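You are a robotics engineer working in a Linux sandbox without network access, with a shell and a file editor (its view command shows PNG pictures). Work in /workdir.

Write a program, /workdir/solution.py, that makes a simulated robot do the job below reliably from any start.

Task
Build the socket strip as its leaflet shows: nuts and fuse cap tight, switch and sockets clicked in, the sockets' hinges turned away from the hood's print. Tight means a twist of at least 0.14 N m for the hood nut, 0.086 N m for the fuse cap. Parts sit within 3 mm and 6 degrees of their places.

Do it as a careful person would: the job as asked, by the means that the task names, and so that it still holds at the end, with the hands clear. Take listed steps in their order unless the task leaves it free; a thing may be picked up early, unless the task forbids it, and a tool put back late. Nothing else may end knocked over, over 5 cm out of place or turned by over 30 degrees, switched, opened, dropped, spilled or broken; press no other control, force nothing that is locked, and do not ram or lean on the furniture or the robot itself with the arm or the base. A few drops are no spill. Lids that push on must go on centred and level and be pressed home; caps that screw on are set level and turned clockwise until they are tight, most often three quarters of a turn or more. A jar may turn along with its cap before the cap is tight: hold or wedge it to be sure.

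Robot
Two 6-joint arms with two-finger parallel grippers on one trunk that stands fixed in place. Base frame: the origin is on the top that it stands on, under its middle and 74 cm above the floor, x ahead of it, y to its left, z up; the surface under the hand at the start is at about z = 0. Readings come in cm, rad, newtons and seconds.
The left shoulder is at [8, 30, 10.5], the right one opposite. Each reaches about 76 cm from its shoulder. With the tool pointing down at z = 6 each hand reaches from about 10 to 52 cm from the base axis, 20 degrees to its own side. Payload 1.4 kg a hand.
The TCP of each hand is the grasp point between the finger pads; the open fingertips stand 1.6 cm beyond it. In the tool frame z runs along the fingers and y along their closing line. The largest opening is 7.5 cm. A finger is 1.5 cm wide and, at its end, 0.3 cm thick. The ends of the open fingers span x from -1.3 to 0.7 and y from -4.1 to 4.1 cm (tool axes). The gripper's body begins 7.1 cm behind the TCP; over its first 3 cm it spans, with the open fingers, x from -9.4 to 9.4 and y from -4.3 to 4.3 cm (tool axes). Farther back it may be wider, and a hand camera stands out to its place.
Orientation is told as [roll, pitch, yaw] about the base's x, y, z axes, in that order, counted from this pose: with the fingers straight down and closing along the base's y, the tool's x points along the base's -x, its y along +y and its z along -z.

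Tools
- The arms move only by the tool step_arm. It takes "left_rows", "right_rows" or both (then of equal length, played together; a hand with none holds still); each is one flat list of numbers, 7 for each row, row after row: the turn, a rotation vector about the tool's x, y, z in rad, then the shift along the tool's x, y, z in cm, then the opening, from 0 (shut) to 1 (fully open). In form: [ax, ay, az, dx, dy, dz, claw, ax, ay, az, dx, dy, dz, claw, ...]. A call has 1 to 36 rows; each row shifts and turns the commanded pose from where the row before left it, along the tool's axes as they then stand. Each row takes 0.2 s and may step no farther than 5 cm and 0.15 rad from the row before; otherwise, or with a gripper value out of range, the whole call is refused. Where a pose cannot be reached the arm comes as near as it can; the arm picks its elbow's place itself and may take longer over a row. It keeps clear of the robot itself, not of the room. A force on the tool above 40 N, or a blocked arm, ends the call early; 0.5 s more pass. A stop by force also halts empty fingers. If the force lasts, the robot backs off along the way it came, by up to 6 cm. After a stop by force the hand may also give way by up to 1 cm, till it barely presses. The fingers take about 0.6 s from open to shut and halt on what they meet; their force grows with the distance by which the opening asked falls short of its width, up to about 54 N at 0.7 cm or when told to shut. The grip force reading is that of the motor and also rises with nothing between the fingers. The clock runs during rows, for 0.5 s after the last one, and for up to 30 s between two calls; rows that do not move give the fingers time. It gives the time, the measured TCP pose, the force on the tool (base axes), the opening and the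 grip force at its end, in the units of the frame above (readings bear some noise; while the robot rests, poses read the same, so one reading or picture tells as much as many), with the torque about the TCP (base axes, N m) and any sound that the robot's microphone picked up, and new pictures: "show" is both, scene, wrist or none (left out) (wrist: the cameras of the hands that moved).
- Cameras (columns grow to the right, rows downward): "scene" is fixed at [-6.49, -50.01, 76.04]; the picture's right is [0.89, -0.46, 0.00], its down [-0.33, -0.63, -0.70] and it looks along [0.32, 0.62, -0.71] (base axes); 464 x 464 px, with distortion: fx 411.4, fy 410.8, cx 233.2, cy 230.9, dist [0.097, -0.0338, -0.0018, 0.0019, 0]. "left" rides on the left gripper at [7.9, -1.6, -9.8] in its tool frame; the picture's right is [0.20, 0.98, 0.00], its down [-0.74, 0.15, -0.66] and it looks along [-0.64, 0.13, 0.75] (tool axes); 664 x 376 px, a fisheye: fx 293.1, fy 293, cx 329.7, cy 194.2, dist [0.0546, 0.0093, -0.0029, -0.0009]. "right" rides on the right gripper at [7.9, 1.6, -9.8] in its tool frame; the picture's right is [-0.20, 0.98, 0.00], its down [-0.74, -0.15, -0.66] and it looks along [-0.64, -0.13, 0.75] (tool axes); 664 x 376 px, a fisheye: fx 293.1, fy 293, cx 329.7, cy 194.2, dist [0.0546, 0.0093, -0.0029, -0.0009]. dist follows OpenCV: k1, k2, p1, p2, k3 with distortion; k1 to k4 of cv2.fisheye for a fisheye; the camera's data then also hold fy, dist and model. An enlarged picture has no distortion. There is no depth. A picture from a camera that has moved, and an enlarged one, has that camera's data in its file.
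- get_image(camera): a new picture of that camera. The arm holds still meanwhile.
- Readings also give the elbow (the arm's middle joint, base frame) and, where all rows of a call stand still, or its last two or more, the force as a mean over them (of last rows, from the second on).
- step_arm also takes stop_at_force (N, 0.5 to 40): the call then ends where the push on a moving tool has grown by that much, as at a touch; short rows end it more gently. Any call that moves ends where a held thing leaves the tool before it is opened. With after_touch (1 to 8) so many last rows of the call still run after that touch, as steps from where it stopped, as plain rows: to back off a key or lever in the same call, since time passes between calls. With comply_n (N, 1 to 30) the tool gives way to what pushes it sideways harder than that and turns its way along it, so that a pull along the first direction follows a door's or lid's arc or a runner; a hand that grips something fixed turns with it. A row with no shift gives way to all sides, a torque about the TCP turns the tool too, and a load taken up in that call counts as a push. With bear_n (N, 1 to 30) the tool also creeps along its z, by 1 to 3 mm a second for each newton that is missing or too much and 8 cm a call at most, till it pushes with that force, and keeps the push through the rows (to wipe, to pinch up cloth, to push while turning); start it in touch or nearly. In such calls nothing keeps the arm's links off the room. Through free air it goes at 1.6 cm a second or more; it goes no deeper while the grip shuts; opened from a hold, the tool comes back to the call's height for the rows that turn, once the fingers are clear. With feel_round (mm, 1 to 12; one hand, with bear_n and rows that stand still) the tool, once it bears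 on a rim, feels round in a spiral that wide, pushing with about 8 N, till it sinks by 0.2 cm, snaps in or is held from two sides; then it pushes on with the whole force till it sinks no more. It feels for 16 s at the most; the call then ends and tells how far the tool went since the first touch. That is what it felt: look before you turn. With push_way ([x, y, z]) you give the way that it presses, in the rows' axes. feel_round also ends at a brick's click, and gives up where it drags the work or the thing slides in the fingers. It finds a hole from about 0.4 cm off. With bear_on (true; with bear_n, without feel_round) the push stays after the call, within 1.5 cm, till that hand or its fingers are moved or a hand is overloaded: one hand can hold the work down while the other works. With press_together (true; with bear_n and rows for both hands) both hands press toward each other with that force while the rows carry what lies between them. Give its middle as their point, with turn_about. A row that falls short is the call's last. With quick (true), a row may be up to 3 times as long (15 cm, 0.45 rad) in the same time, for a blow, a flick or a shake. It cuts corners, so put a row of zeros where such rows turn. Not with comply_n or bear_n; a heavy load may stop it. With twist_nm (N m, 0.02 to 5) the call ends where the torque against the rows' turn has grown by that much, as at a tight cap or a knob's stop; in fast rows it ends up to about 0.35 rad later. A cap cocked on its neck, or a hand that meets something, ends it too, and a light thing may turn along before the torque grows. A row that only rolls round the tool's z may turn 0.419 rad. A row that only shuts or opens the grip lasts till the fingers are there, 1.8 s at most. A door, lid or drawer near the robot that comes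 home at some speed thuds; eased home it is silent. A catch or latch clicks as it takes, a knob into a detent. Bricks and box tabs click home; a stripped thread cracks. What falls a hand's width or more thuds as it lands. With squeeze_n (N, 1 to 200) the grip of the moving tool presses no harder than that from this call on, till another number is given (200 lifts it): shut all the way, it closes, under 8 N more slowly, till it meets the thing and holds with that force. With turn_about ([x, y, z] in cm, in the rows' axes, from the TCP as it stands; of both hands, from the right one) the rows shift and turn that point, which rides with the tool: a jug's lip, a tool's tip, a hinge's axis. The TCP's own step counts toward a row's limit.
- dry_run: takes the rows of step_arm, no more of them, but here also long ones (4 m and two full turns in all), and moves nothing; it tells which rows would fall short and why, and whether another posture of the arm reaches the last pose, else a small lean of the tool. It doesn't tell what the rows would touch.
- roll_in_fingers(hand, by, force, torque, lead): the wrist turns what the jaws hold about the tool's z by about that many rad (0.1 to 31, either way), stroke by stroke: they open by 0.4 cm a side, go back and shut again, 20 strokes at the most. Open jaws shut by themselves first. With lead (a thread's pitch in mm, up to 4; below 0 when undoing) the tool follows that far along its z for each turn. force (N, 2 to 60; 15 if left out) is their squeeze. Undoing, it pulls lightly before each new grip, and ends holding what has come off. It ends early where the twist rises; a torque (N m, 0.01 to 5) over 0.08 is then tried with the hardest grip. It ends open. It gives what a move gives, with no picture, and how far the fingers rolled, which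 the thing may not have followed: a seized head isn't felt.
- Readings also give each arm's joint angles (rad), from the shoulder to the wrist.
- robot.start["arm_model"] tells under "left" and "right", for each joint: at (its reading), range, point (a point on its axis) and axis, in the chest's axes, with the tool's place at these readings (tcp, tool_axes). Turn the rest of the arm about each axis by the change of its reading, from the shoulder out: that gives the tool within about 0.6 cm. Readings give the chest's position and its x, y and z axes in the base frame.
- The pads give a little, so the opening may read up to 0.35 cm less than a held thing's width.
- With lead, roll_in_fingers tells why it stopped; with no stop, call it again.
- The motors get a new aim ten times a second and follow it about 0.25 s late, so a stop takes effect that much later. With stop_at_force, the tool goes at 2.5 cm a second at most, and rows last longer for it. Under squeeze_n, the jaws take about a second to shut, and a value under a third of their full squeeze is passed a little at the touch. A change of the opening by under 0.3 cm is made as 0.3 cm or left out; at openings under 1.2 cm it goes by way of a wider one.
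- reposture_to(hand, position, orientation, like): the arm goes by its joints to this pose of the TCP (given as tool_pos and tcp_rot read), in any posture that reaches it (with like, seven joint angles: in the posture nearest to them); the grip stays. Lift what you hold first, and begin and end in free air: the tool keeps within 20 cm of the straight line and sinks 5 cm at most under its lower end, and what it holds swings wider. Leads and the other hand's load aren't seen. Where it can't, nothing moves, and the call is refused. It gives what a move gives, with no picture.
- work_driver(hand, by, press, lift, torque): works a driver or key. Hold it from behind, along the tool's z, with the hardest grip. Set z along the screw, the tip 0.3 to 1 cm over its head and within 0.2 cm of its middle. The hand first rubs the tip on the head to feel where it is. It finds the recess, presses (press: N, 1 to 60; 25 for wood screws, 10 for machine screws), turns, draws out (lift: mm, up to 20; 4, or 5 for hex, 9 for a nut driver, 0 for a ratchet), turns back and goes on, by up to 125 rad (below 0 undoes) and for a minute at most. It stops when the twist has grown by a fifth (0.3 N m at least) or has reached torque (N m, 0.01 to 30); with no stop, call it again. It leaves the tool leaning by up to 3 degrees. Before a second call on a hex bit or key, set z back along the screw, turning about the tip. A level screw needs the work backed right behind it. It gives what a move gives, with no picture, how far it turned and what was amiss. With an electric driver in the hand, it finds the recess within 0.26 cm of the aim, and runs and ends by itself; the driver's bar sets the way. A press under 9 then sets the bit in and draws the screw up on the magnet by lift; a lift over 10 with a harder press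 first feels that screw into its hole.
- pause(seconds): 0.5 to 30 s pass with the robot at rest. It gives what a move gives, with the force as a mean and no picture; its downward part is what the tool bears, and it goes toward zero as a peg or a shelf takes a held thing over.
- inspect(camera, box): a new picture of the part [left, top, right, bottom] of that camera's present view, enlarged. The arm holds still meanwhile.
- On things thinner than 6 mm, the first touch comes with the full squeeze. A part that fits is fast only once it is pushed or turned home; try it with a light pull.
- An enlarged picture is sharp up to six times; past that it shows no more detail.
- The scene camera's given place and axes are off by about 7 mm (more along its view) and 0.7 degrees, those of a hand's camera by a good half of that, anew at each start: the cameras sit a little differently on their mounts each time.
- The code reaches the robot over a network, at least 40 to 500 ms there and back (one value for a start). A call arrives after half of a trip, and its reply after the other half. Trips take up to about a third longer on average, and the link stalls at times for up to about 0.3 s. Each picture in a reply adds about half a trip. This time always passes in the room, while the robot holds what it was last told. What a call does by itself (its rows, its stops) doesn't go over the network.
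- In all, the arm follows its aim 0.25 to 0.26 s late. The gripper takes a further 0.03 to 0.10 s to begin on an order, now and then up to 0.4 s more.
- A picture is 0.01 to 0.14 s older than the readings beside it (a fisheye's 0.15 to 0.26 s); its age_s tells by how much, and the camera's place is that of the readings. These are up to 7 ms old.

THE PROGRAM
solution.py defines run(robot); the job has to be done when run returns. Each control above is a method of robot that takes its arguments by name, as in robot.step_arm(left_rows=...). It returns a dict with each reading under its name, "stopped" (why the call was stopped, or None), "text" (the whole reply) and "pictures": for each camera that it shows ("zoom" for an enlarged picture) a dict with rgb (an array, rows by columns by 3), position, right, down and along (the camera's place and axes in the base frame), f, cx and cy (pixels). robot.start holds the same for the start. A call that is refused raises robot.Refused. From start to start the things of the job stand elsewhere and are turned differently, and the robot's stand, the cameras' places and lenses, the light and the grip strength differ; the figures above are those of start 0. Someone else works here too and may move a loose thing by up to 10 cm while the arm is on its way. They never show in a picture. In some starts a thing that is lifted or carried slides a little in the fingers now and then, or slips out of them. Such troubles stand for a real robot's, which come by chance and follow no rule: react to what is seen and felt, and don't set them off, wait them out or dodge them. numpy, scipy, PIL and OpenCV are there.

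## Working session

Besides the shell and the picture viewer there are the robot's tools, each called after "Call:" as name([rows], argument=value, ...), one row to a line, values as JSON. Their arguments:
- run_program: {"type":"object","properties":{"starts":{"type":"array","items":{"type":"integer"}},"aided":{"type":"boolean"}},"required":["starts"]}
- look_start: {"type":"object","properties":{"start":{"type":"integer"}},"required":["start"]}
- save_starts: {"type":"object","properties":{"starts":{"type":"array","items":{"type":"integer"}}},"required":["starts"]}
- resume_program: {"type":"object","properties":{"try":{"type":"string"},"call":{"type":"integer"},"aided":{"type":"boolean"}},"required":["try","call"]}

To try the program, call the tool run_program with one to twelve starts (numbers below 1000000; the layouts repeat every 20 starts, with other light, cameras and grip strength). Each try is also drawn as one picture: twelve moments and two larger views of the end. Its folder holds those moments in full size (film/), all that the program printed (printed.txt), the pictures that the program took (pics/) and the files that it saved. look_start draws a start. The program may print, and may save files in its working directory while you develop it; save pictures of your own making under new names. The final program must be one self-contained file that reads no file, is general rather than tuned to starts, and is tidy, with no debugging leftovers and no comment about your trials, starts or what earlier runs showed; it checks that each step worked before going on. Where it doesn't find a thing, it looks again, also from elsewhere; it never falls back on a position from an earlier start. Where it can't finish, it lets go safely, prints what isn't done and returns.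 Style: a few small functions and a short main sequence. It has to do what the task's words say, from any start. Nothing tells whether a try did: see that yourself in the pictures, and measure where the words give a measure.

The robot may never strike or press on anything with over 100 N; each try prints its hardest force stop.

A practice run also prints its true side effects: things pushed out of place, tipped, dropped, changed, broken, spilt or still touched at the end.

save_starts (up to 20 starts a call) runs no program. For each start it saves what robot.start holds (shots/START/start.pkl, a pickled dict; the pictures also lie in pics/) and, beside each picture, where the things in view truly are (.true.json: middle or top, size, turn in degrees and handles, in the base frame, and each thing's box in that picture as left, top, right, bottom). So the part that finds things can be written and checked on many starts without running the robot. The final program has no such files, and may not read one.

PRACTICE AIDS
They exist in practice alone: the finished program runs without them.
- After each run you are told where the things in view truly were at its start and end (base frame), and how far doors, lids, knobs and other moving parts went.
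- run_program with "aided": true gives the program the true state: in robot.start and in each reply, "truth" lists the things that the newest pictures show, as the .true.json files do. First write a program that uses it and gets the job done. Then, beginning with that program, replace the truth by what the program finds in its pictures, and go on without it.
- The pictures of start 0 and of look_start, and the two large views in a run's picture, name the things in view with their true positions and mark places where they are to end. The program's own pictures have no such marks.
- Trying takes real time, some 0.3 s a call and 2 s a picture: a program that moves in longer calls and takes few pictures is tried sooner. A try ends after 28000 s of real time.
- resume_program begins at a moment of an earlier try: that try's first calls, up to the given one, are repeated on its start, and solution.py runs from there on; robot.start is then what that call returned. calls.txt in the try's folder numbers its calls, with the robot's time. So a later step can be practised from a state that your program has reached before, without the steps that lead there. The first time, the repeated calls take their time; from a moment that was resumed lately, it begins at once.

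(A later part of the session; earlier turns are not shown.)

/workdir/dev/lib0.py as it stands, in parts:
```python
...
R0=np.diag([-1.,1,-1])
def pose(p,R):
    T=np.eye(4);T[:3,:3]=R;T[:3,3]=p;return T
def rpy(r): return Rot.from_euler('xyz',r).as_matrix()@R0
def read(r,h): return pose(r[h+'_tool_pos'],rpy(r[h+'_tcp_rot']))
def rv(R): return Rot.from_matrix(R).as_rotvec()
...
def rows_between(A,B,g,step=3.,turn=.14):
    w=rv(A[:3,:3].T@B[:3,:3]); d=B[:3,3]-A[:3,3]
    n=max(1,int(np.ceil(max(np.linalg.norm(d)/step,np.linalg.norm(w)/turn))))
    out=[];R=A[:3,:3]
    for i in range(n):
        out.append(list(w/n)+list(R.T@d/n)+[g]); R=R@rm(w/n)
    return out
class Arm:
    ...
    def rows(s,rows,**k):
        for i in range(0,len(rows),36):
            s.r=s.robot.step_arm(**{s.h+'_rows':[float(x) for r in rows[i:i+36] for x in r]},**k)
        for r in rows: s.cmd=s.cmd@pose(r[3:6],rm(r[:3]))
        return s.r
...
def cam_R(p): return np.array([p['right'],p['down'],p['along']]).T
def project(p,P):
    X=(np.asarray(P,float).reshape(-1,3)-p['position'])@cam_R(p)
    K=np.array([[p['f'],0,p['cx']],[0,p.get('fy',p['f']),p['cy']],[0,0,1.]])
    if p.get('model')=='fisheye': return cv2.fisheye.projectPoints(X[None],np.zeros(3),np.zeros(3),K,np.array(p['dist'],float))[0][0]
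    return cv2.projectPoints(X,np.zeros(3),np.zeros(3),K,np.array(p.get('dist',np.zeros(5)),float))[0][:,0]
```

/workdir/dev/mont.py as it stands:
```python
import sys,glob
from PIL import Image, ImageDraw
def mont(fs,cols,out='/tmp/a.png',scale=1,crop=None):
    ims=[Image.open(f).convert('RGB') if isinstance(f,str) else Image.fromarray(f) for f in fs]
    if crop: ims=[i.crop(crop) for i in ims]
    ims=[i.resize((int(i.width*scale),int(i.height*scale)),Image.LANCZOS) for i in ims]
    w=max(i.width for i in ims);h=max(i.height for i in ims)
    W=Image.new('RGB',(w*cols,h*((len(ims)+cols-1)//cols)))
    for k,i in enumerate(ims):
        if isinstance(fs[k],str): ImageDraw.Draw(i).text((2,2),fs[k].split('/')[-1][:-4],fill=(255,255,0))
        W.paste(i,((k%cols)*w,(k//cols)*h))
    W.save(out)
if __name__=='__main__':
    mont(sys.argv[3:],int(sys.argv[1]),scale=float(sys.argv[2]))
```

Call:
run_program(starts=[1])

```text
start 1: the program ran to its end; ended at 12 s after 17 calls; force stops 0; side effects: none; picture: runs/006_start1/film.png
truly, at the start (base frame, cm): strip base middle [33.9, 15.4, 2.9], turned -88.0 degrees; brown bus bar middle [21.5, 36.0, 0.7], turned 18.0 degrees; green bus bar middle [49.4, 41.6, 0.7], turned 160.0 degrees; blue bus bar middle [29.7, 41.6, 0.7], turned -176.0 degrees; terminal block middle [24.0, 21.5, 0.8], turned 105.0 degrees; strip gland middle [21.6, 5.7, 1.2], turned 4.0 degrees; strip hood middle [43.3, 11.5, 1.9], turned -90.0 degrees; cartridge fuse middle [52.4, 21.5, 2.0], turned -77.0 degrees; hood nut middle [10.4, 2.7, 0.6], turned -179.0 degrees; hood nut middle [15.5, 17.1, 0.6], turned 116.0 degrees; snap-in socket middle [41.2, -11.9, 1.8], turned 130.0 degrees; snap-in socket middle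 [27.1, -16.4, 1.8], turned -16.0 degrees; snap-in socket middle [50.6, 14.0, 1.8], turned 14.0 degrees; rocker switch middle [30.5, -9.0, 1.4], turned 12.0 degrees; fuse cap middle [51.7, -5.8, 0.8], turned -51.0 degrees; rail nut middle [40.3, -30.5, 0.9], turned -90.0 degrees
truly, at the end (base frame, cm): strip base middle [33.9, 15.4, 2.9], turned -88.0 degrees; brown bus bar middle [21.5, 36.0, 0.7], turned 18.0 degrees; blue bus bar middle [29.7, 41.6, 0.7], turned -176.0 degrees; terminal block middle [24.0, 21.5, 0.8], turned 105.0 degrees; strip gland middle [21.6, 5.7, 1.2], turned 4.0 degrees; strip hood middle [43.3, 11.5, 1.9], turned -90.0 degrees; cartridge fuse middle [52.4, 21.5, 2.0], turned -77.0 degrees; hood nut middle [10.4, 2.7, 0.6], turned -179.0 degrees; hood nut middle [15.5, 17.1, 0.6], turned 116.0 degrees; snap-in socket middle [41.2, -11.9, 1.8], turned 130.0 degrees; snap-in socket middle [27.1, -16.4, 1.8], turned -16.0 degrees; snap-in socket middle [50.6, 14.0, 1.8], turned 14.0 degrees; rocker switch middle [30.5, -9.0, 1.4], turned 12.0 degrees; fuse cap middle [51.7, -5.8, 0.8], turned -51.0 degrees; rail nut middle [40.3, -30.5, 0.9], turned -90.0 degrees; rail nut middle [40.3, -24.5, 0.9], turned -90.0 degrees
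d', 'text', '1.00 times; it has an f, cx and cy of its own', 'pictures'] {'position': array([26.16, 22.31, 20.74]), 'right': array([-0.199 ,  0.98  , -0.0022]), 'down': array([0.7493, 0.1535, 0.6441]), 'along': array([ 0.6315,  0.1265, -0.7649]), 'f': 292.6, 'cx': 326.8, 'cy': 428.8, 'age_s': 0.186, 'rgb': (664, 664, 3)}
None ['stopped', 'text', 'taken', 'pictures'] {'position': array([32.33, 27.82, 18.58]), 'right': array([ 0.9768,  0.2139, -0.0144]), 'down': array([ 0.1717, -0.7402,  0.6501]), 'along': array([ 0.1283, -0.6375, -0.7597]), 'f': 293.1, 'cx': 329.7, 'cy': 194.2, 'fy': 293.0, 'dist': array([ 0.0546,  0.0093, -0.0029, -0.0009]), 'model': 'fisheye', 'age_s': 0.19, 'rgb': (376, 664, 3)}
[166, 50, 498, 238] ['stopped', 'text', '1.68 times; it has an f, cx and cy of its own', 'pictures'] {'position': array([32.33, 27.82, 18.58]), 'right': array([ 0.9768,  0.2139, -0.0145]), 'down': array([ 0.1717, -0.7402,  0.6501]), 'along': array([ 0.1283, -0.6375, -0.7597]), 'f': 493.8, 'cx': 326.3, 'cy': 435.7, 'age_s': 0.188, 'rgb': (664, 664, 3)}
[100, 0, 564, 263] ['stopped', 'text', '1.00 times; it has an f, cx and cy of its own', 'pictures'] {'position': array([32.33, 27.82, 18.57]), 'right': array([ 0.9768,  0.2138, -0.0145]), 'down': array([ 0.1717, -0.7402,  0.6501]), 'along': array([ 0.1282, -0.6375, -0.7597]), 'f': 292.6, 'cx': 326.8, 'cy': 428.8, 'age_s': 0.171, 'rgb': (664, 664, 3)}
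None ['stopped', 'text', 'taken', 'pictures'] {'position': array([32.2 , 19.92, 18.6 ]), 'right': array([0.9801, 0.1988, 0.0026]), 'down': array([ 0.1475, -0.7356,  0.6612]), 'along': array([ 0.1333, -0.6476, -0.7503]), 'f': 293.1, 'cx': 329.7, 'cy': 194.2, 'fy': 293.0, 'dist': array([ 0.0546,  0.0093, -0.0029, -0.0009]), 'model': 'fisheye', 'age_s': 0.165, 'rgb': (376, 664, 3)}
[166, 50, 498, 238] ['stopped', 'text', '1.68 times; it has an f, cx and cy of its own', 'pictures'] {'position': array([32.2 , 19.92, 18.6 ]), 'right': array([0.9801, 0.1988, 0.0026]), 'down': array([ 0.1475, -0.7356,  0.6612]), 'along': array([ 0.1333, -0.6476, -0.7502]), 'f': 493.8, 'cx': 326.3, 'cy': 435.7, 'age_s': 0.189, 'rgb': (664, 664, 3)}
[275, 120, 386, 183] ['stopped', 'text', '5.82 times; it has an f, cx and cy of its own', 'pictures'] {'position': array([32.2 , 19.92, 18.6 ]), 'right': array([0.9801, 0.1987, 0.0026]), 'down': array([ 0.1474, -0.7356,  0.6612]), 'along': array([ 0.1333, -0.6476, -0.7502]), 'f': 1704.4, 'cx': 327.3, 'cy': 586.6, 'age_s': 0.166, 'rgb': (664, 664, 3)}
```

```bash
cd /workdir; ls runs/006_start1 runs/006_start1/pics; python3 dev/mont.py 3 1 $(ls runs/006_start1/pics/*.png | tail -n +4)
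```

```text
runs/006_start1:
calls.txt
film
film.png
log.pkl
pics
printed.txt
solution.py

runs/006_start1/pics:
000_left.json
000_left.png
000_right.json
000_right.png
000_scene.json
000_scene.png
002_left.json
002_left.png
003_zoom.json
003_zoom.png
004_zoom.json
004_zoom.png
005_zoom.json
005_zoom.png
006_zoom.json
006_zoom.png
007_zoom.json
007_zoom.png
008_zoom.json
008_zoom.png
011_left.json
011_left.png
012_zoom.json
012_zoom.png
013_zoom.json
013_zoom.png
016_left.json
016_left.png
017_zoom.json
017_zoom.png
018_zoom.json
018_zoom.png
```

View /tmp/a.png

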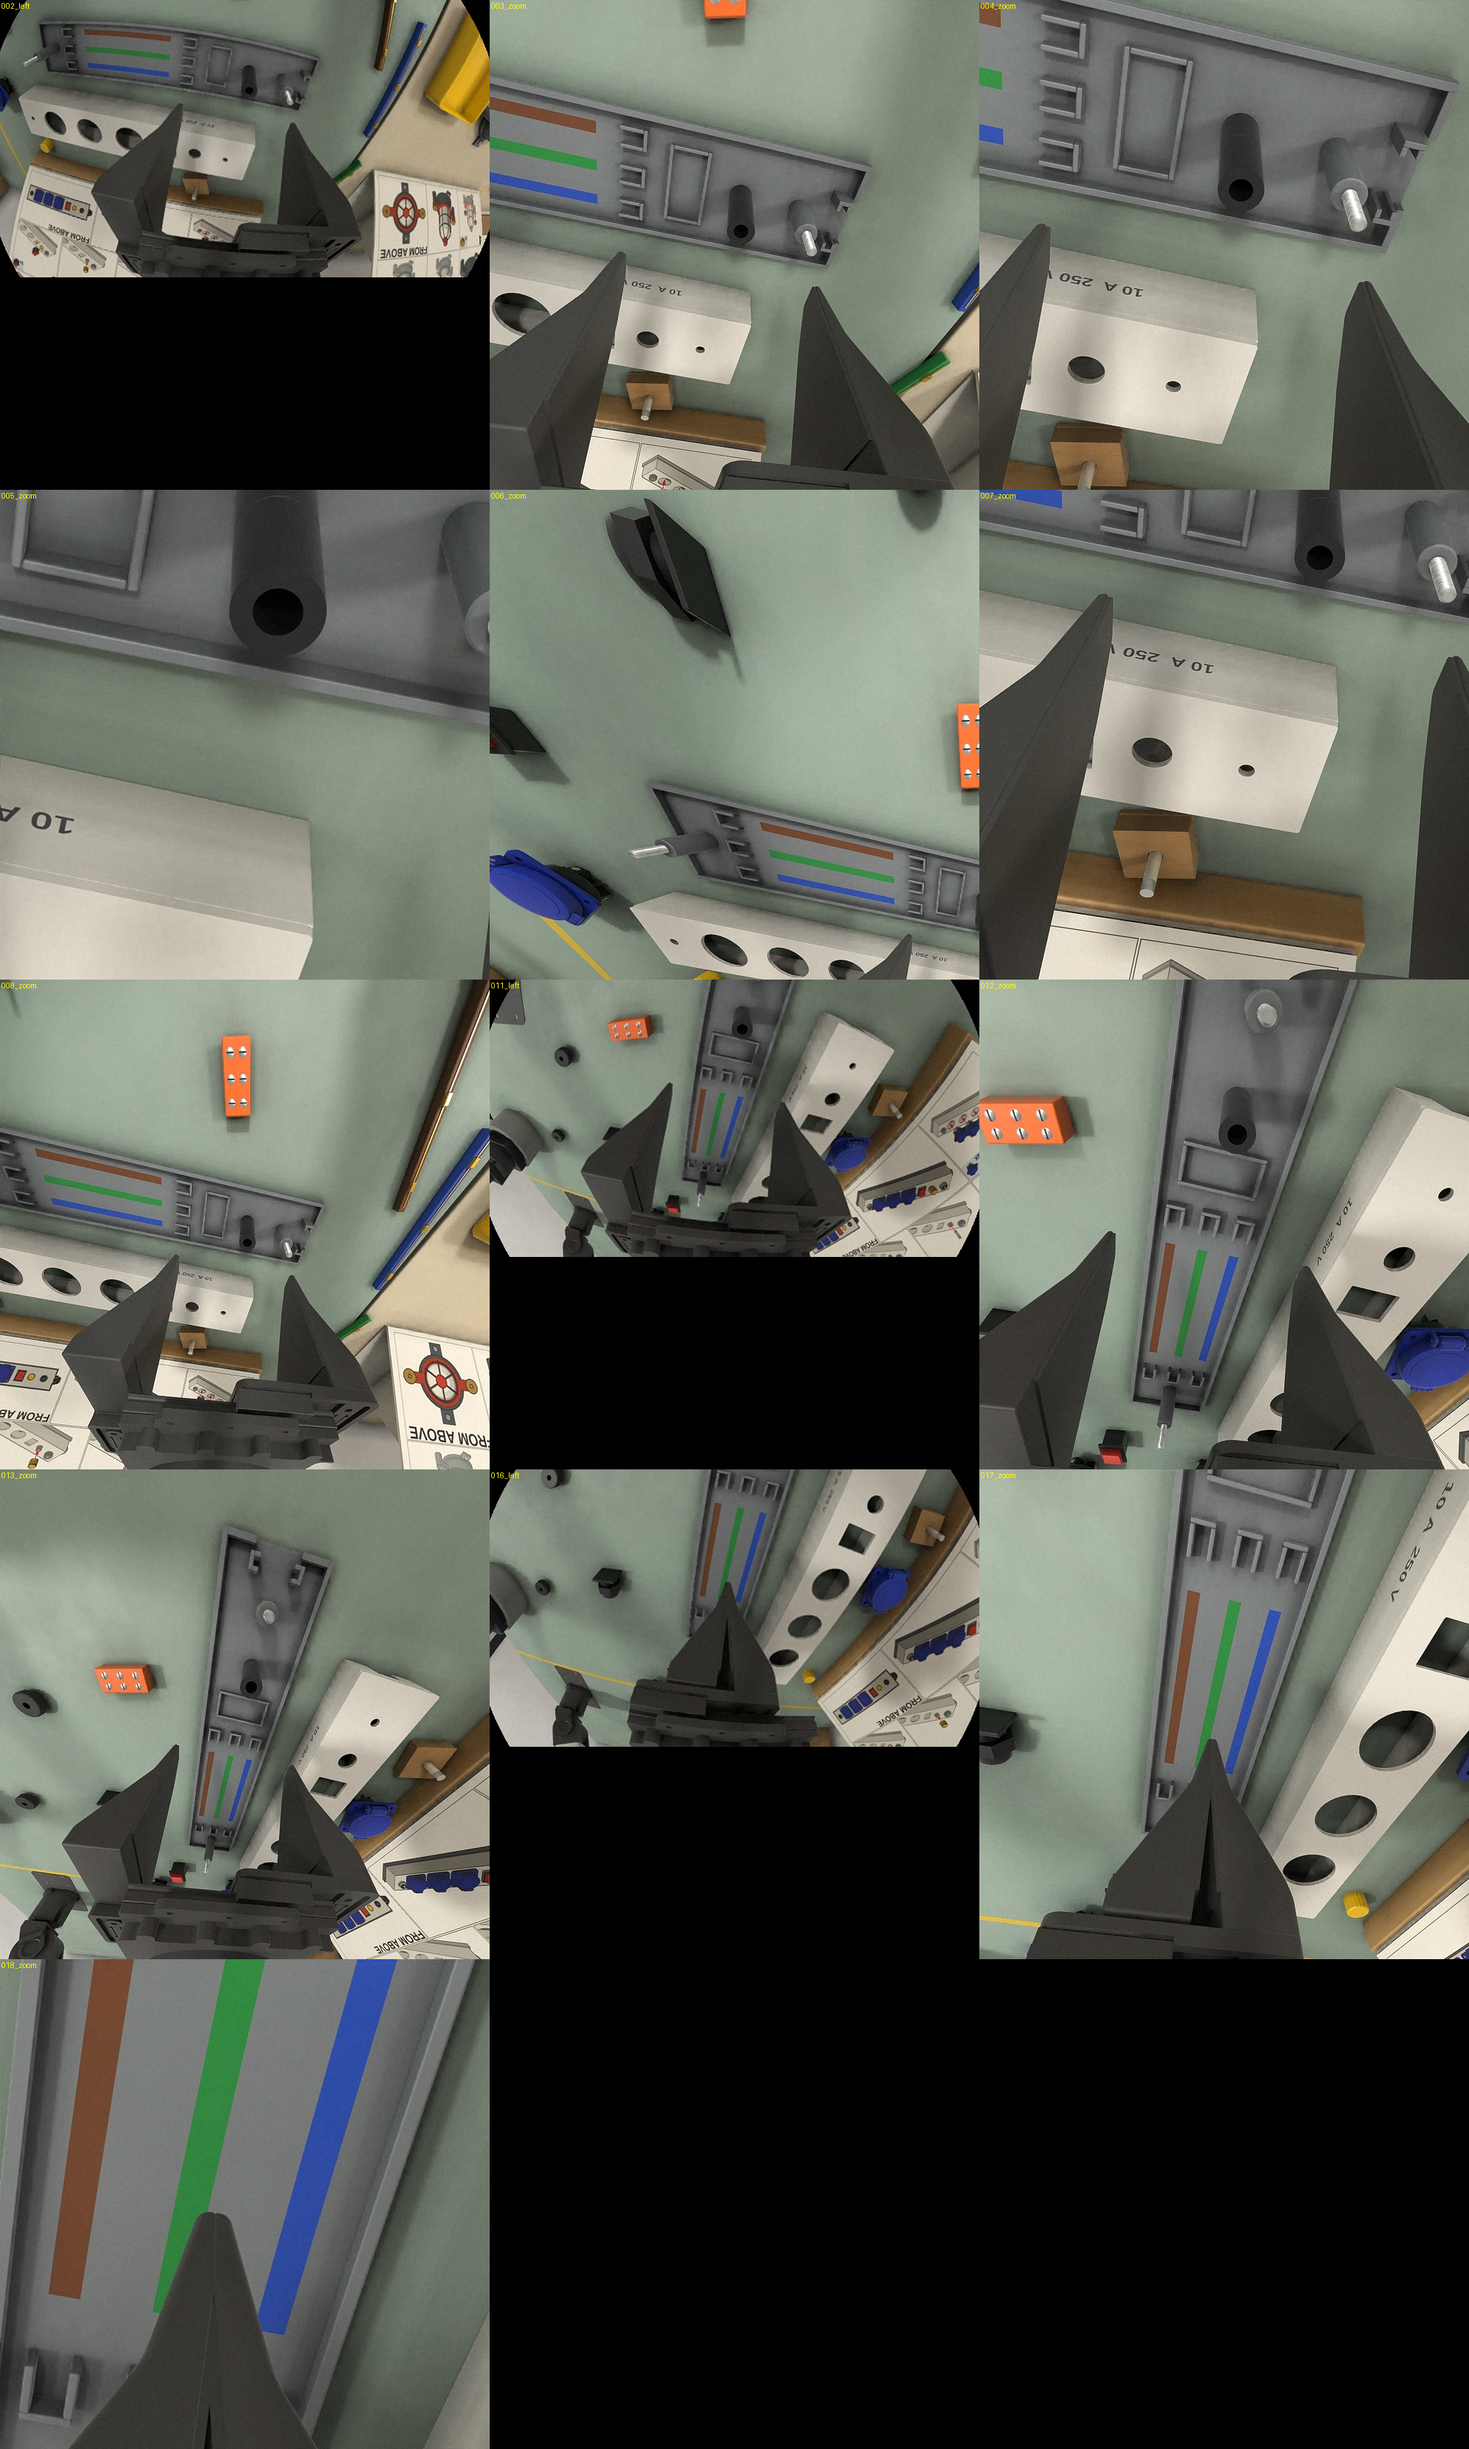

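```bash
cd /workdir; cat >> dev/lib0.py <<'E'
def skew(v): return np.array([[0,-v[2],v[1]],[v[2],0,-v[0]],[-v[1],v[0],0.]])
def rod(w):
    a=np.linalg.norm(w)
    if a<1e-12: return np.eye(3)
    K=skew(np.asarray(w)/a); return np.eye(3)+np.sin(a)*K+(1-np.cos(a))*K@K
J6=[0,1,3,4,5,6]
class Kin:
    def __init__(s,start,h):
        m=start['arm_model'][h]; c=np.array(start['chest position'])
        s.at=np.array(m['at'])[J6]; s.rng=np.array(m['range'])[J6]; s.pt=np.array(m['point'])[J6]+c
        s.ax=np.array(m['axis'])[J6]; s.ax/=np.linalg.norm(s.ax,axis=1)[:,None]
        s.home=pose(np.array(m['tcp'])+c,Rot.from_matrix(np.array(m['tool_axes']).T).as_matrix())
    def fk(s,q,jac=False):
        R=np.eye(3);t=np.zeros(3);A=[];P=[]
        for a,p,d in zip(s.ax,s.pt,np.asarray(q)-s.at):
            A.append(R@a);P.append(R@p+t)
            Q=rod(a*d); t=t+R@(p-Q@p); R=R@Q
        T=pose(t,R)@s.home
        if not jac: return T
        A=np.array(A);return T,np.vstack([np.cross(A,T[:3,3]-np.array(P)).T,A.T])
    def ik(s,T,q=None):
        q=s.at.copy() if q is None else np.array(q,float)
        for i in range(40):
            F,J=s.fk(q,True); e=np.r_[T[:3,3]-F[:3,3],20*rv(T[:3,:3]@F[:3,:3].T)]
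            if np.abs(e).max()<1e-4: break
            J[3:]*=20; d=np.linalg.solve(J.T@J+.05*np.eye(6),J.T@e)
            q=np.clip(q+d*min(1,.5/np.abs(d).max()),s.rng[:,0],s.rng[:,1])
        return q,np.linalg.norm(e)
E
python3 - <<'E'
import sys; sys.path.insert(0,'/workdir/dev')
from lib0 import *
np.set_printoptions(precision=3,suppress=True,linewidth=200)
st=pickle.load(open('/workdir/shots/1/start.pkl','rb'))
K=Kin(st,'left')
log=pickle.load(open('/workdir/runs/006_start1/log.pkl','rb'))
for l in log[6:11]:
    q=np.array(l['r']['left_joint angles'])[J6]; T=read(l['r'],'left'); F=K.fk(q)
    print(F[:3,3]-T[:3,3],rv(F[:3,:3]@T[:3,:3].T),K.ik(l['cmd'],q)[0]-q)
# reach maps: yaw relative to azimuth, height
for z in (1.8,7,12):
  for rel in (0,90,180-65):
    out=[]
    for r in range(4,56):
        az=-0.4; T=pose([6+r*np.cos(az),30+r*np.sin(az),z],rpy([0,0,az+np.radians(rel)]))
        q,e=K.ik(T,[.4,.5,1.4,1.3,1.57,-np.radians(rel)])
        if e<.01: out.append(r)
    print(z,rel,out[0],out[-1],len(out))
for tilt in (-20,-10,10,20,30):
    out=[]
    for r in range(4,70):
        T=pose([6+r,30,2],rpy([0,-np.radians(tilt),0])); q,e=K.ik(T)
        if e<.01: out.append(r)
    print('tilt',tilt,out[0],out[-1])
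print(K.fk([0,0,0,0,0,0]),K.ik(pose([35,30,2],R0)),K.ik(pose([50,30,2],R0)),K.ik(pose([16,30,2],R0)))
E
```

```text
[ 0.036  0.031 -0.02 ] [0.001 0.    0.   ] [ 0.003 -0.014  0.013 -0.012  0.007  0.005]
[ 0.018  0.006 -0.011] [ 0.001 -0.001 -0.001] [ 0.006 -0.016  0.011 -0.011  0.002 -0.004]
[ 0.018  0.006 -0.011] [ 0.001 -0.001 -0.001] [ 0.006 -0.016  0.011 -0.011  0.002 -0.004]
[ 0.018  0.006 -0.011] [ 0.001 -0.001 -0.001] [ 0.006 -0.016  0.011 -0.011  0.002 -0.004]
[0.04  0.005 0.017] [-0.001 -0.002  0.001] [ 0.003  0.01  -0.013  0.011  0.002  0.006]
1.8 0 4 46 43
1.8 90 4 50 47
1.8 115 4 11 8
7 0 4 43 40
7 90 4 47 44
7 115 6 12 7
12 0 6 39 34
12 90 9 43 35
12 115 11 13 3
tilt -20 4 35
tilt -10 4 41
tilt 10 4 50
tilt 20 4 55
tilt 30 6 59
[[ 1.     0.    -0.     6.411]
 [-0.    -0.    -1.    13.368]
 [-0.     1.    -0.    68.82 ]
 [ 0.     0.     0.     1.   ]] (array([0.   , 0.311, 1.891, 0.94 , 1.571, 0.   ]), np.float64(1.6143763287588118e-07)) (array([-0.   ,  0.93 ,  0.89 ,  1.321,  1.571, -0.   ]), np.float64(1.3611835512207162e-05)) (array([ 0.   , -0.448,  2.593,  0.996,  1.571,  0.   ]), np.float64(2.099048179183587e-05))
```

```bash
cd /workdir; cat >> dev/lib0.py <<'E'
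def rows_through(A,poses,g):
    out=[]
    for B in poses: out+=rows_between(A,B,g,4.5); A=B
    return out
class Arm2(Arm):
    def __init__(s,robot,h,start=None):
        super().__init__(robot,h); s.K=Kin(robot.start,h); s.q=s.K.ik(s.cmd)[0]; s.sh=s.K.pt[0]
        p=robot.start['pictures'][h]; s.C=np.linalg.inv(s.cmd)@pose(p['position'],Rot.from_matrix(cam_R(p)).as_matrix()); s.p0=p
    def solve(s,T):
        d=T[:3,3]-s.sh; az=np.arctan2(d[1],d[0]); yaw=np.arctan2(-T[1,0],-T[0,0]); rel=(yaw-az+np.pi)%(2*np.pi)-np.pi
        sg=s.K.ax[0,2]; q,e=s.K.ik(T,[az*sg,.4,1.5,1.2,1.57,np.clip(-rel*sg,-2,2)])
        return q if e<.01 else None
    def travel(s,T):
        q=s.solve(T)
        if q is None: return False
        q0=s.K.ik(s.cmd,s.q)[0]; n=max(1,int(np.abs(q-q0).max()/.1)); P=[]
        for i in range(1,n+1):
            F=s.K.fk(q0+(q-q0)*i/n); F[2,3]=max(F[2,3],min(s.cmd[2,3],T[2,3])); P.append(F)
        s.rows(rows_through(s.cmd,P[:-1]+[T],s.g)+[[0]*6+[s.g]]); s.q=q; return True
    def zoom(s,P,w):
        C=s.T@s.C; p=dict(s.p0,position=C[:3,3],right=C[:3,0],down=C[:3,1],along=C[:3,2])
        u,v=project(p,P)[0]; u=int(np.clip(u,w/2,664-w/2)); v=int(np.clip(v,w/4,376-w/4))
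        return s.robot.inspect(camera=s.h,box=[u-w//2,v-w//4,u+w//2,v+w//4])['pictures']['zoom']
E
cat > solution.py <<'E'
import sys; sys.path.insert(0,'/workdir/dev')
from lib0 import *
def run(robot):
    a=Arm2(robot,'left'); b=Arm2(robot,'right'); log=[]
    tr={}
    for t in robot.start['truth']: tr.setdefault(t['name'],[]).append(t)
    def view(a,name,P,yaw,z,w,back=3,tilt=0):
        yaw=np.radians(yaw); R=rpy([0,-np.radians(tilt),yaw])
        T=pose([P[0]+back*np.cos(yaw),P[1]+back*np.sin(yaw),z],R)
        if not a.travel(T): print('no',name,P,yaw); return
        p=a.zoom(P,w); log.append(dict(name=name,h=a.h,r=a.r,p=p,cmd=a.cmd.copy()))
    for y,yaws in ((27,(-90,-30,30,90)),(18,(60,0,-90)),(10,(-100,-40,30)),(3,(0,-80,-120))):
        for yaw in yaws: view(a,'base',[34,y,1],yaw,9.5,300 if yaw%20 else 230,back=1)
    for y,yaws in ((23,(-90,-20,60)),(15,(30,-80)),(4,(-100,-40))):
        for yaw in yaws: view(a,'hood',[43.3,y,3],yaw,9,300,back=-2,tilt=10)
    for n,P in (('terminal block',0),('strip gland',0),('hood nut',1),('brown bus bar',0)):
        t=tr[n][P]
        for yaw in (-100,-40,20) if 'bar' not in n else (-60,20,80): view(a,n,t['centre'],yaw,5.5,130 if 'bar' not in n else 260,back=-1)
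    a.travel(pose([25,35,12],R0))
    for n,P in (('snap-in socket',1),('rocker switch',0)):
        t=tr[n][P]
        for yaw in (-40,20,80,130): view(b,n,t['centre'],yaw,7,170 if 'sock' in n else 130,back=-2)
        view(b,n,t['centre'],40,7,170,back=-5,tilt=25)
    for yaw in (-30,30,90): view(b,'fuse cap',tr['fuse cap'][0]['centre'],yaw,7,110,back=-4,tilt=20)
    for y,yaws in ((3,(100,40,-10)),):
        for yaw in yaws: view(b,'base',[34,y,1],yaw,9.5,300,back=-2,tilt=5)
    pickle.dump(dict(log=log,start=dict(robot.start)),open('log.pkl','wb'))
E
```

```text
(no output)
```

Call:
run_program(starts=[1], aided=true)

```text
start 1: the program ran to its end; ended at 156 s after 97 calls; force stops 0; side effects: fb nut0 tipped; fb nut0 was pushed out of place; picture: runs/007_start1/film.png
truly, at the start (base frame, cm): strip base middle [33.9, 15.4, 2.9], turned -88.0 degrees; brown bus bar middle [21.5, 36.0, 0.7], turned 18.0 degrees; green bus bar middle [49.4, 41.6, 0.7], turned 160.0 degrees; blue bus bar middle [29.7, 41.6, 0.7], turned -176.0 degrees; terminal block middle [24.0, 21.5, 0.8], turned 105.0 degrees; strip gland middle [21.6, 5.7, 1.2], turned 4.0 degrees; strip hood middle [43.3, 11.5, 1.9], turned -90.0 degrees; cartridge fuse middle [52.4, 21.5, 2.0], turned -77.0 degrees; hood nut middle [10.4, 2.7, 0.6], turned -179.0 degrees; hood nut middle [15.5, 17.1, 0.6], turned 116.0 degrees; snap-in socket middle [41.2, -11.9, 1.8], turned 130.0 degrees; snap-in socket middle [27.1, -16.4, 1.8], turned -16.0 degrees; snap-in socket middle [50.6, 14.0, 1.8], turned 14.0 degrees; rocker switch middle [30.5, -9.0, 1.4], turned 12.0 degrees; fuse cap middle [51.7, -5.8, 0.8], turned -51.0 degrees; rail nut middle [40.3, -30.5, 0.9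], turned -90.0 degrees
truly, at the end (base frame, cm): strip base middle [33.9, 15.4, 2.9], turned -88.0 degrees; brown bus bar middle [21.5, 36.0, 0.7], turned 18.0 degrees; green bus bar middle [49.4, 41.6, 0.7], turned 160.0 degrees; blue bus bar middle [29.7, 41.6, 0.7], turned -176.0 degrees; terminal block middle [24.0, 21.5, 0.8], turned 105.0 degrees; strip gland middle [21.6, 5.7, 1.2], turned 4.0 degrees; strip hood middle [43.3, 11.5, 1.9], turned -90.0 degrees; hood nut middle [10.4, 2.7, 0.6], turned -179.0 degrees; hood nut middle [15.5, 17.1, 0.6], turned 116.0 degrees; snap-in socket middle [40.9, -11.3, 1.8], turned 124.0 degrees; snap-in socket middle [27.1, -16.4, 1.8], turned -16.0 degrees; snap-in socket middle [50.6, 14.0, 1.8], turned 14.0 degrees; rocker switch middle [30.5, -9.0, 1.4], turned 12.0 degrees; fuse cap middle [51.7, -5.8, 0.8], turned -51.0 degrees; socket lid middle [41.1, -11.2, 3.5], turned to -0.0 degrees (shut 0.0, open 115.0); socket lid middle [27.1, -16.6, 3.5], turned to -0.0 degrees (shut 0.0, open 115.0)
truly, parts that move: socket lid turns from 0 (shut) to 115 (open) degrees: -0 at the start, -0 to -0 on the way, -0 at the end; socket lid turns from 0 (shut) to 115 (open) degrees: -0 at the start, -0 to -0 on the way, -0 at the end; socket lid turns from 0 (shut) to 115 (open) degrees: -0 at the start, -0 to -0 on the way, -0 at the end
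```

```bash
cd /workdir; python3 dev/mont.py 7 0.42 $(ls runs/007_start1/pics/*zoom.png)
```

```text
(no output)
```

View /tmp/a.png

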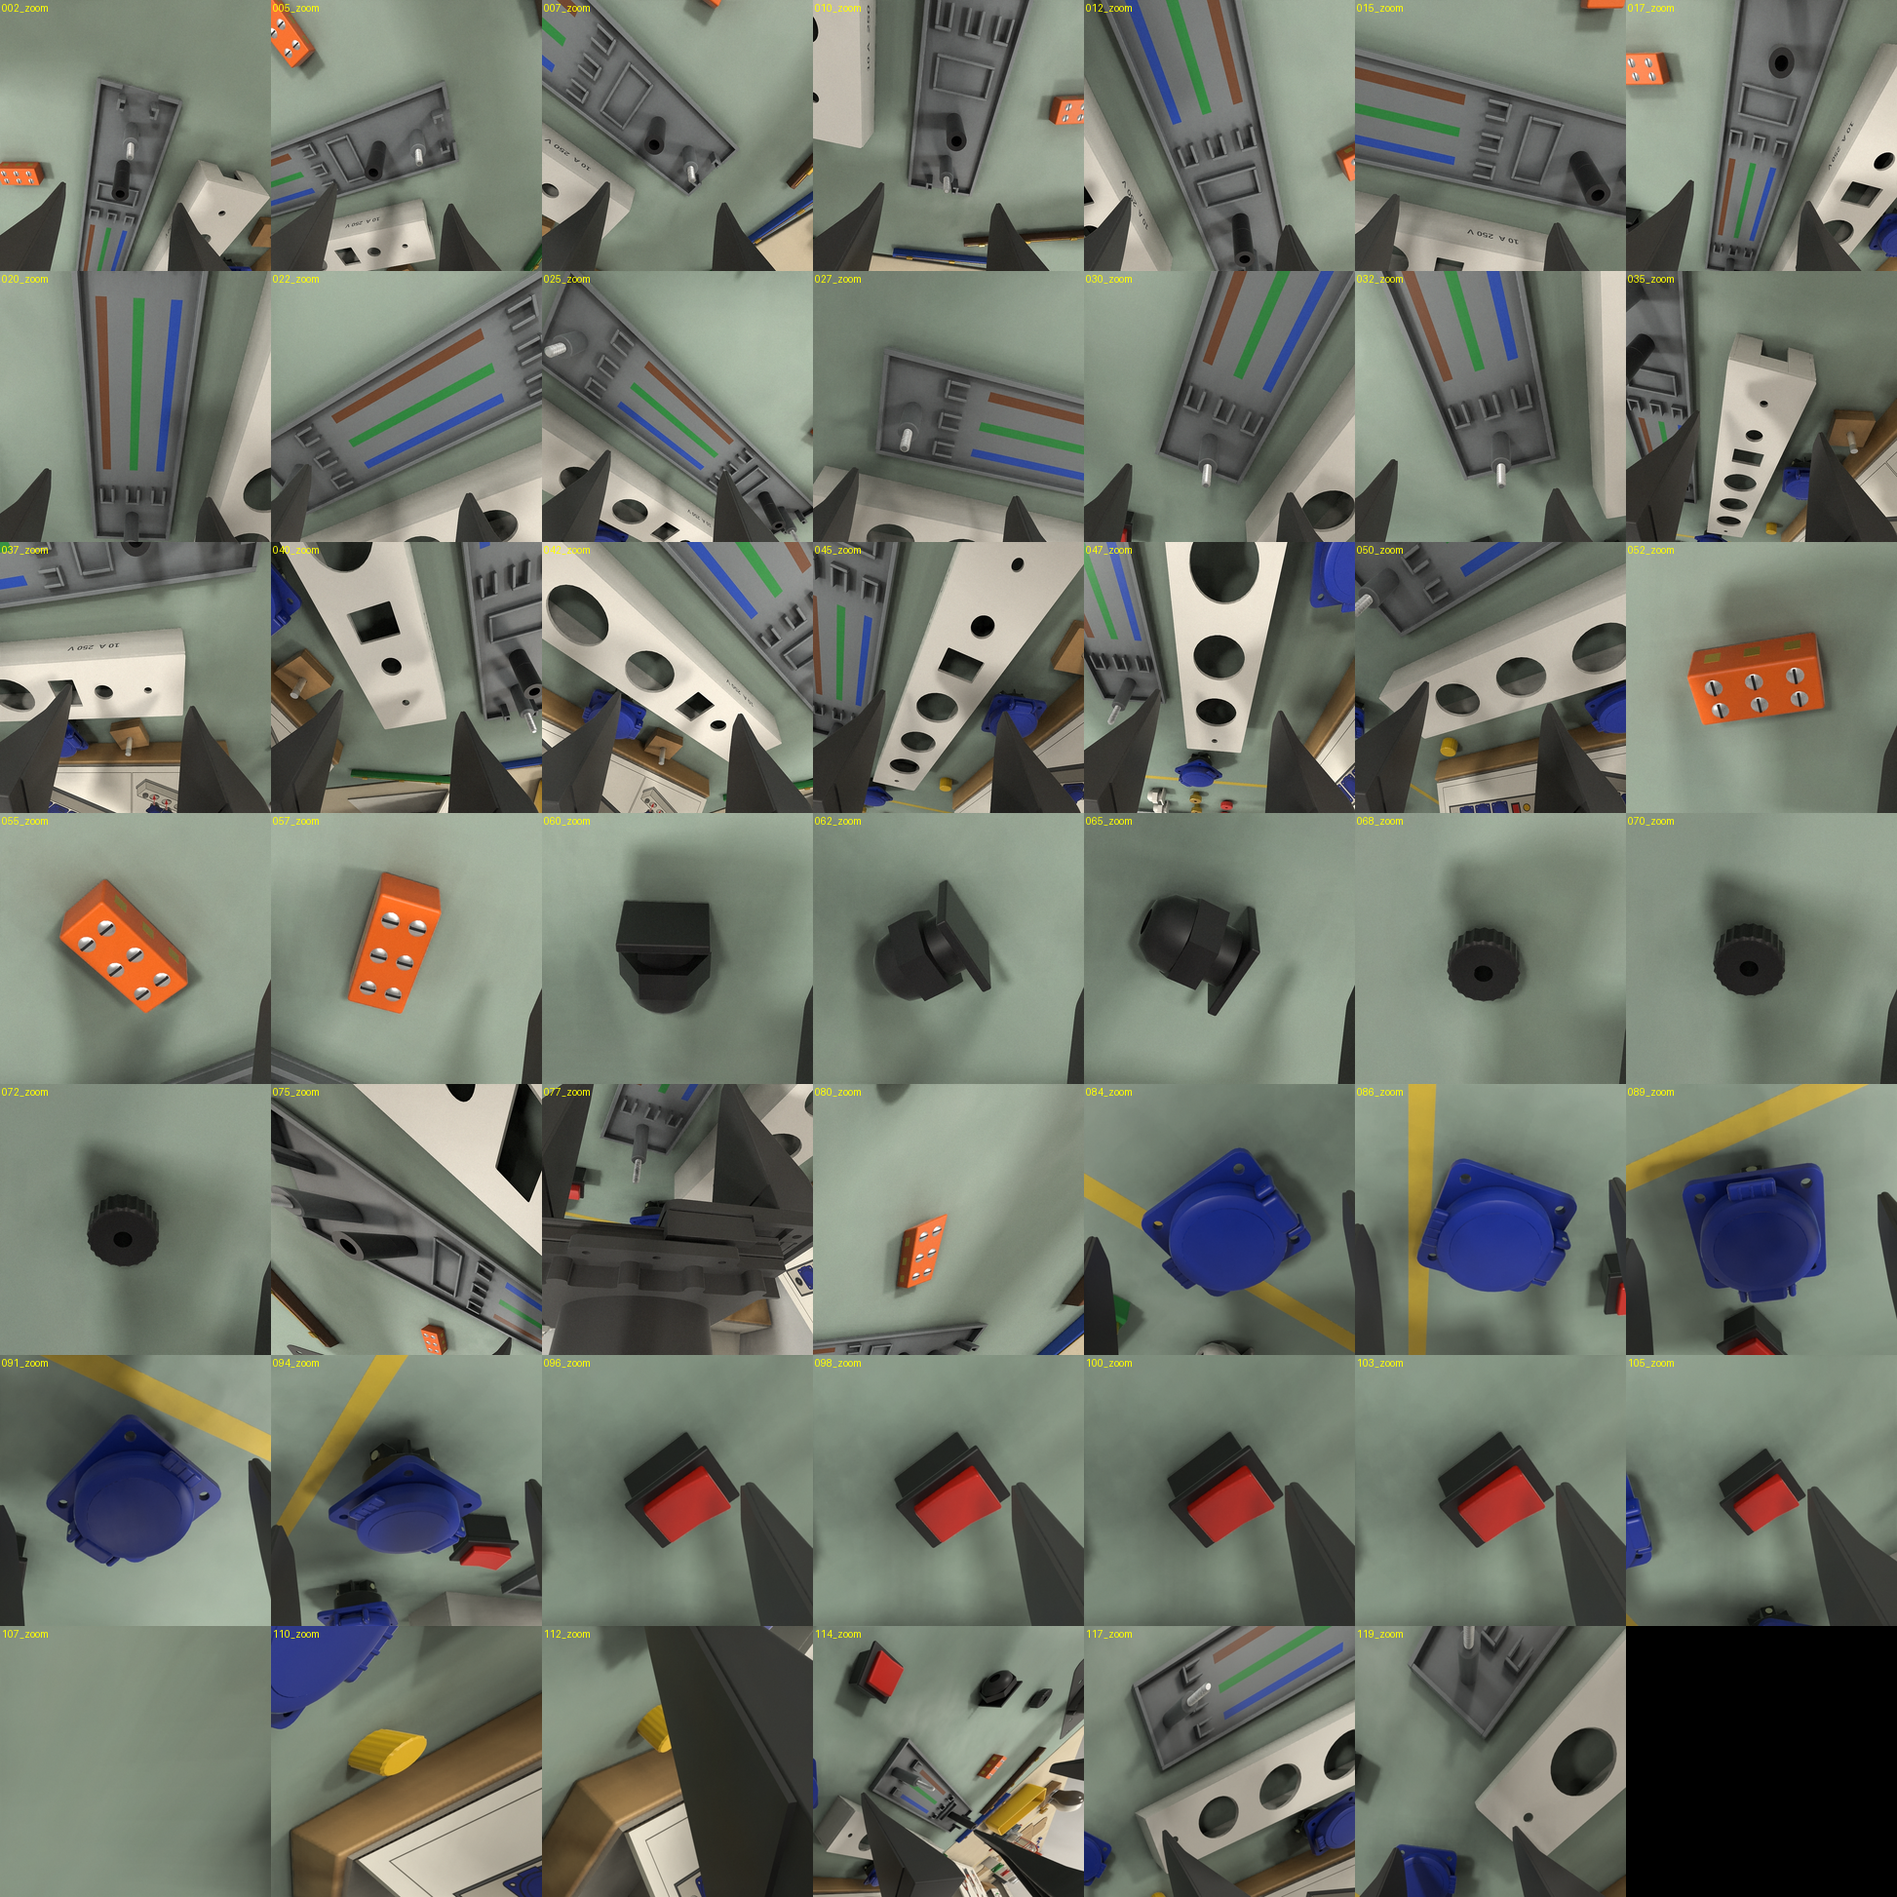

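```bash
cd /workdir; cat runs/007_start1/printed.txt; python3 - <<'E'
import sys; sys.path.insert(0,'/workdir/dev')
from lib0 import *
np.set_printoptions(precision=2,suppress=True,linewidth=200)
D=pickle.load(open('/workdir/runs/007_start1/log.pkl','rb'))
for i,l in enumerate(D['log']):
    T=read(l['r'],l['h'])
    e=np.linalg.norm(T[:3,3]-l['cmd'][:3,3])
    if e>.8 or l['r']['stopped']: print(i,l['name'],l['r']['t'],l['cmd'][:3,3],T[:3,3],l['r'][l['h']+'_joint angles'],l['r']['stopped'],[k for k in l['r'] if not k.startswith(('left_','right_','chest')) and k not in('t','text','stopped','pictures','truth')])
print(D['log'][29]['r']['text'][:900])
E
sed -n 56,66p runs/007_start1/calls.txt
```

```text
27 hood nut 92.8 [14.73 17.74  5.5 ] [15.22 18.51  5.55] [1.002, -0.295, 0.0, 2.354, 1.084, 1.569, -0.374] None ['left hand out of reach, approached as far as the arm can', "left joints allow a turn about the tool's z of"]
28 hood nut 94.2 [14.56 16.76  5.5 ] [15.22 18.51  5.55] [1.002, -0.295, 0.0, 2.354, 1.084, 1.569, -0.374] None ['left hand out of reach, approached as far as the arm can', "left joints allow a turn about the tool's z of"]
29 brown bus bar 100.1 [21.   36.87  5.5 ] [33.99  9.41  5.53] [0.749, 0.239, 0.0, 1.836, 1.065, 1.571, -2.007] None ["left joints allow a turn about the tool's z of"]
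30 brown bus bar 103.8 [20.56 35.66  5.5 ] [32.94  9.83  5.6 ] [0.723, 0.401, 0.0, 1.616, 1.122, 1.571, -0.654] None ["left joints allow a turn about the tool's z of"]
31 brown bus bar 106.7 [21.33 35.02  5.5 ] [32.16  9.24  5.62] [0.632, 0.422, 0.0, 1.585, 1.133, 1.571, 0.305] None ["left joints allow a turn about the tool's z of"]
37 rocker switch 130.0 [28.97 -7.71  7.  ] [ 26.11 -11.93   8.32] [0.592, -0.024, 0.0, 2.014, 1.004, 1.538, 0.829] None ['right hand out of reach, approached as far as the arm can', "right joints allow a turn about the tool's z of"]
38 rocker switch 131.4 [28.62 -9.68  7.  ] [ 26.12 -11.92   8.32] [0.592, -0.024, 0.0, 2.014, 1.004, 1.538, 0.829] None ['right hand out of reach, approached as far as the arm can', "right joints allow a turn about the tool's z of"]
39 rocker switch 132.7 [ 30.15 -10.97   7.  ] [ 26.12 -11.91   8.33] [0.593, -0.024, 0.0, 2.012, 1.004, 1.538, 0.829] None ['right hand out of reach, approached as far as the arm can', "right joints allow a turn about the tool's z of"]
40 rocker switch 134.0 [ 31.79 -10.53   7.  ] [ 26.13 -11.91   8.34] [0.593, -0.024, 0.0, 2.012, 1.004, 1.538, 0.829] None ['right hand out of reach, approached as far as the arm can', "right joints allow a turn about the tool's z of"]
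41 rocker switch 135.4 [ 26.67 -12.21   7.  ] [ 26.13 -11.9    8.34] [0.593, -0.024, 0.0, 2.012, 1.004, 1.538, 0.829] None ['right hand out of reach, approached as far as the arm can', "right joints allow a turn about the tool's z of"]
42 fuse cap 139.8 [48.24 -3.8   7.  ] [ 44.06 -21.03   2.44] [0.145, 0.799, 0.0, 1.141, 1.478, 1.632, 1.485] None ["right joints allow a turn about the tool's z of"]
43 fuse cap 143.3 [48.24 -7.8   7.  ] [ 42.64 -23.45   2.  ] [0.068, 0.543, 0.0, 1.56, 0.99, 1.449, 0.475] None ["right joints allow a turn about the tool's z of"]
44 fuse cap 146.8 [51.7 -9.8  7. ] [ 39.5  -25.93   3.06] [-0.059, 0.572, 0.0, 1.536, 1.196, 1.047, -0.642] None ["right joints allow a turn about the tool's z of"]
45 base 149.5 [34.35  1.03  9.5 ] [ 41.53 -10.3    6.27] [0.408, 0.864, 0.0, 0.883, 1.515, 1.22, -0.435] None ['right hand out of reach, approached as far as the arm can', "right joints allow a turn about the tool's z of"]
46 base 152.8 [32.47  1.71  9.5 ] [40.87 -8.07  6.95] [0.396, 0.873, 0.0, 0.878, 1.529, 1.3, 0.583] None ["right joints allow a turn about the tool's z of"]
47 base 155.0 [32.03  3.35  9.5 ] [41.01 -7.18  6.36] [0.393, 0.864, 0.0, 0.923, 1.527, 1.325, 1.016] None ['right hand out of reach, approached as far as the arm can', "right joints allow a turn about the tool's z of"]
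t: 100.1
left_tool_pos: [33.99, 9.41, 5.53]
left_tcp_rot: [0.002, 0.001, -2.758]
left_ft_force: [-2.8, 1.8, -1.1]
left_ft_torque: [0.01, 0.01, 0.06]
left_gripper_width: 7.5
left_grip_force: 0.0
left_joint angles: [0.749, 0.239, 0.0, 1.836, 1.065, 1.571, -2.007]
left_elbow: [11.98, 24.41, 36.09]
right_tool_pos: [39.63, -29.5, 12.4]
right_tcp_rot: [0.009, 0.017, 0.0]
right_ft_force: [0.1, -0.3, -0.5]
right_ft_torque: [0.0, -0.02, -0.03]
right_gripper_width: 7.5
right_grip_force: 0.2
right_joint angles: [0.009, 0.443, 0.0, 1.288, 1.428, 1.562, 0.009]
right_elbow: [19.31, -29.89, 34.28]
left joints allow a turn about the tool's z of: [0.0, -4.189]
chest position: [0.01, 0.0, 10.51]
chest axes: [[1.0, 0.0, 0.0], [0.0, 1.0, 0.0], [0.0, 0.0, 1.0]]
56 93.1 s inspect
57 94.2 s step_arm
58 94.4 s inspect
59 100.1 s step_arm
60 100.3 s inspect
61 103.8 s step_arm
62 104.1 s inspect
63 106.7 s step_arm
64 107.0 s inspect
65 110.0 s step_arm
66 113.2 s step_arm
```

```bash
cd /workdir
cat > dev/rect.py <<'E'
import sys,json; sys.path.insert(0,'/workdir/dev')
from lib0 import *
from PIL import Image
def loadpic(f):
    p=json.load(open(f[:-4]+'.json')); p={k:(np.array(v) if isinstance(v,list) else v) for k,v in p.items()}
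    p['rgb']=np.array(Image.open(f).convert('RGB')); return p
def rect(p,T,x0,x1,y0,y1,z,s=100,grid=True,gain=1.3):
    X,Y=np.meshgrid(np.arange(x0,x1,1/s),np.arange(y1,y0,-1/s))
    P=np.stack([X,Y,np.full_like(X,z)],-1).reshape(-1,3)@T[:3,:3].T+T[:3,3]
    uv=project(p,P).reshape(*X.shape,2).astype(np.float32)
    im=cv2.convertScaleAbs(cv2.remap(p['rgb'],uv[...,0],uv[...,1],cv2.INTER_CUBIC),alpha=gain)
    if grid:
        ov=im.copy()
        for x in range(int(np.ceil(x0)),int(x1)+1):
            cv2.line(ov,(int(round((x-x0)*s)),0),(int(round((x-x0)*s)),9999),(255,255,0),1);cv2.putText(im,str(x),(int((x-x0)*s)+2,12),0,.45,(255,255,0))
        for y in range(int(np.ceil(y0)),int(y1)+1):
            cv2.line(ov,(0,int(round((y1-y)*s))),(9999,int(round((y1-y)*s))),(255,255,0),1);cv2.putText(im,str(y),(2,int((y1-y)*s)-2),0,.45,(255,255,0))
        im=cv2.addWeighted(im,.75,ov,.25,0)
    return im
E
python3 - <<'E'
import sys; sys.path.insert(0,'/workdir/dev')
from rect import *
from mont import mont
mont(['runs/007_start1/pics/002_zoom.png','runs/007_start1/pics/025_zoom.png'],2,scale=1.5)
E
```

```text
(no output)
```

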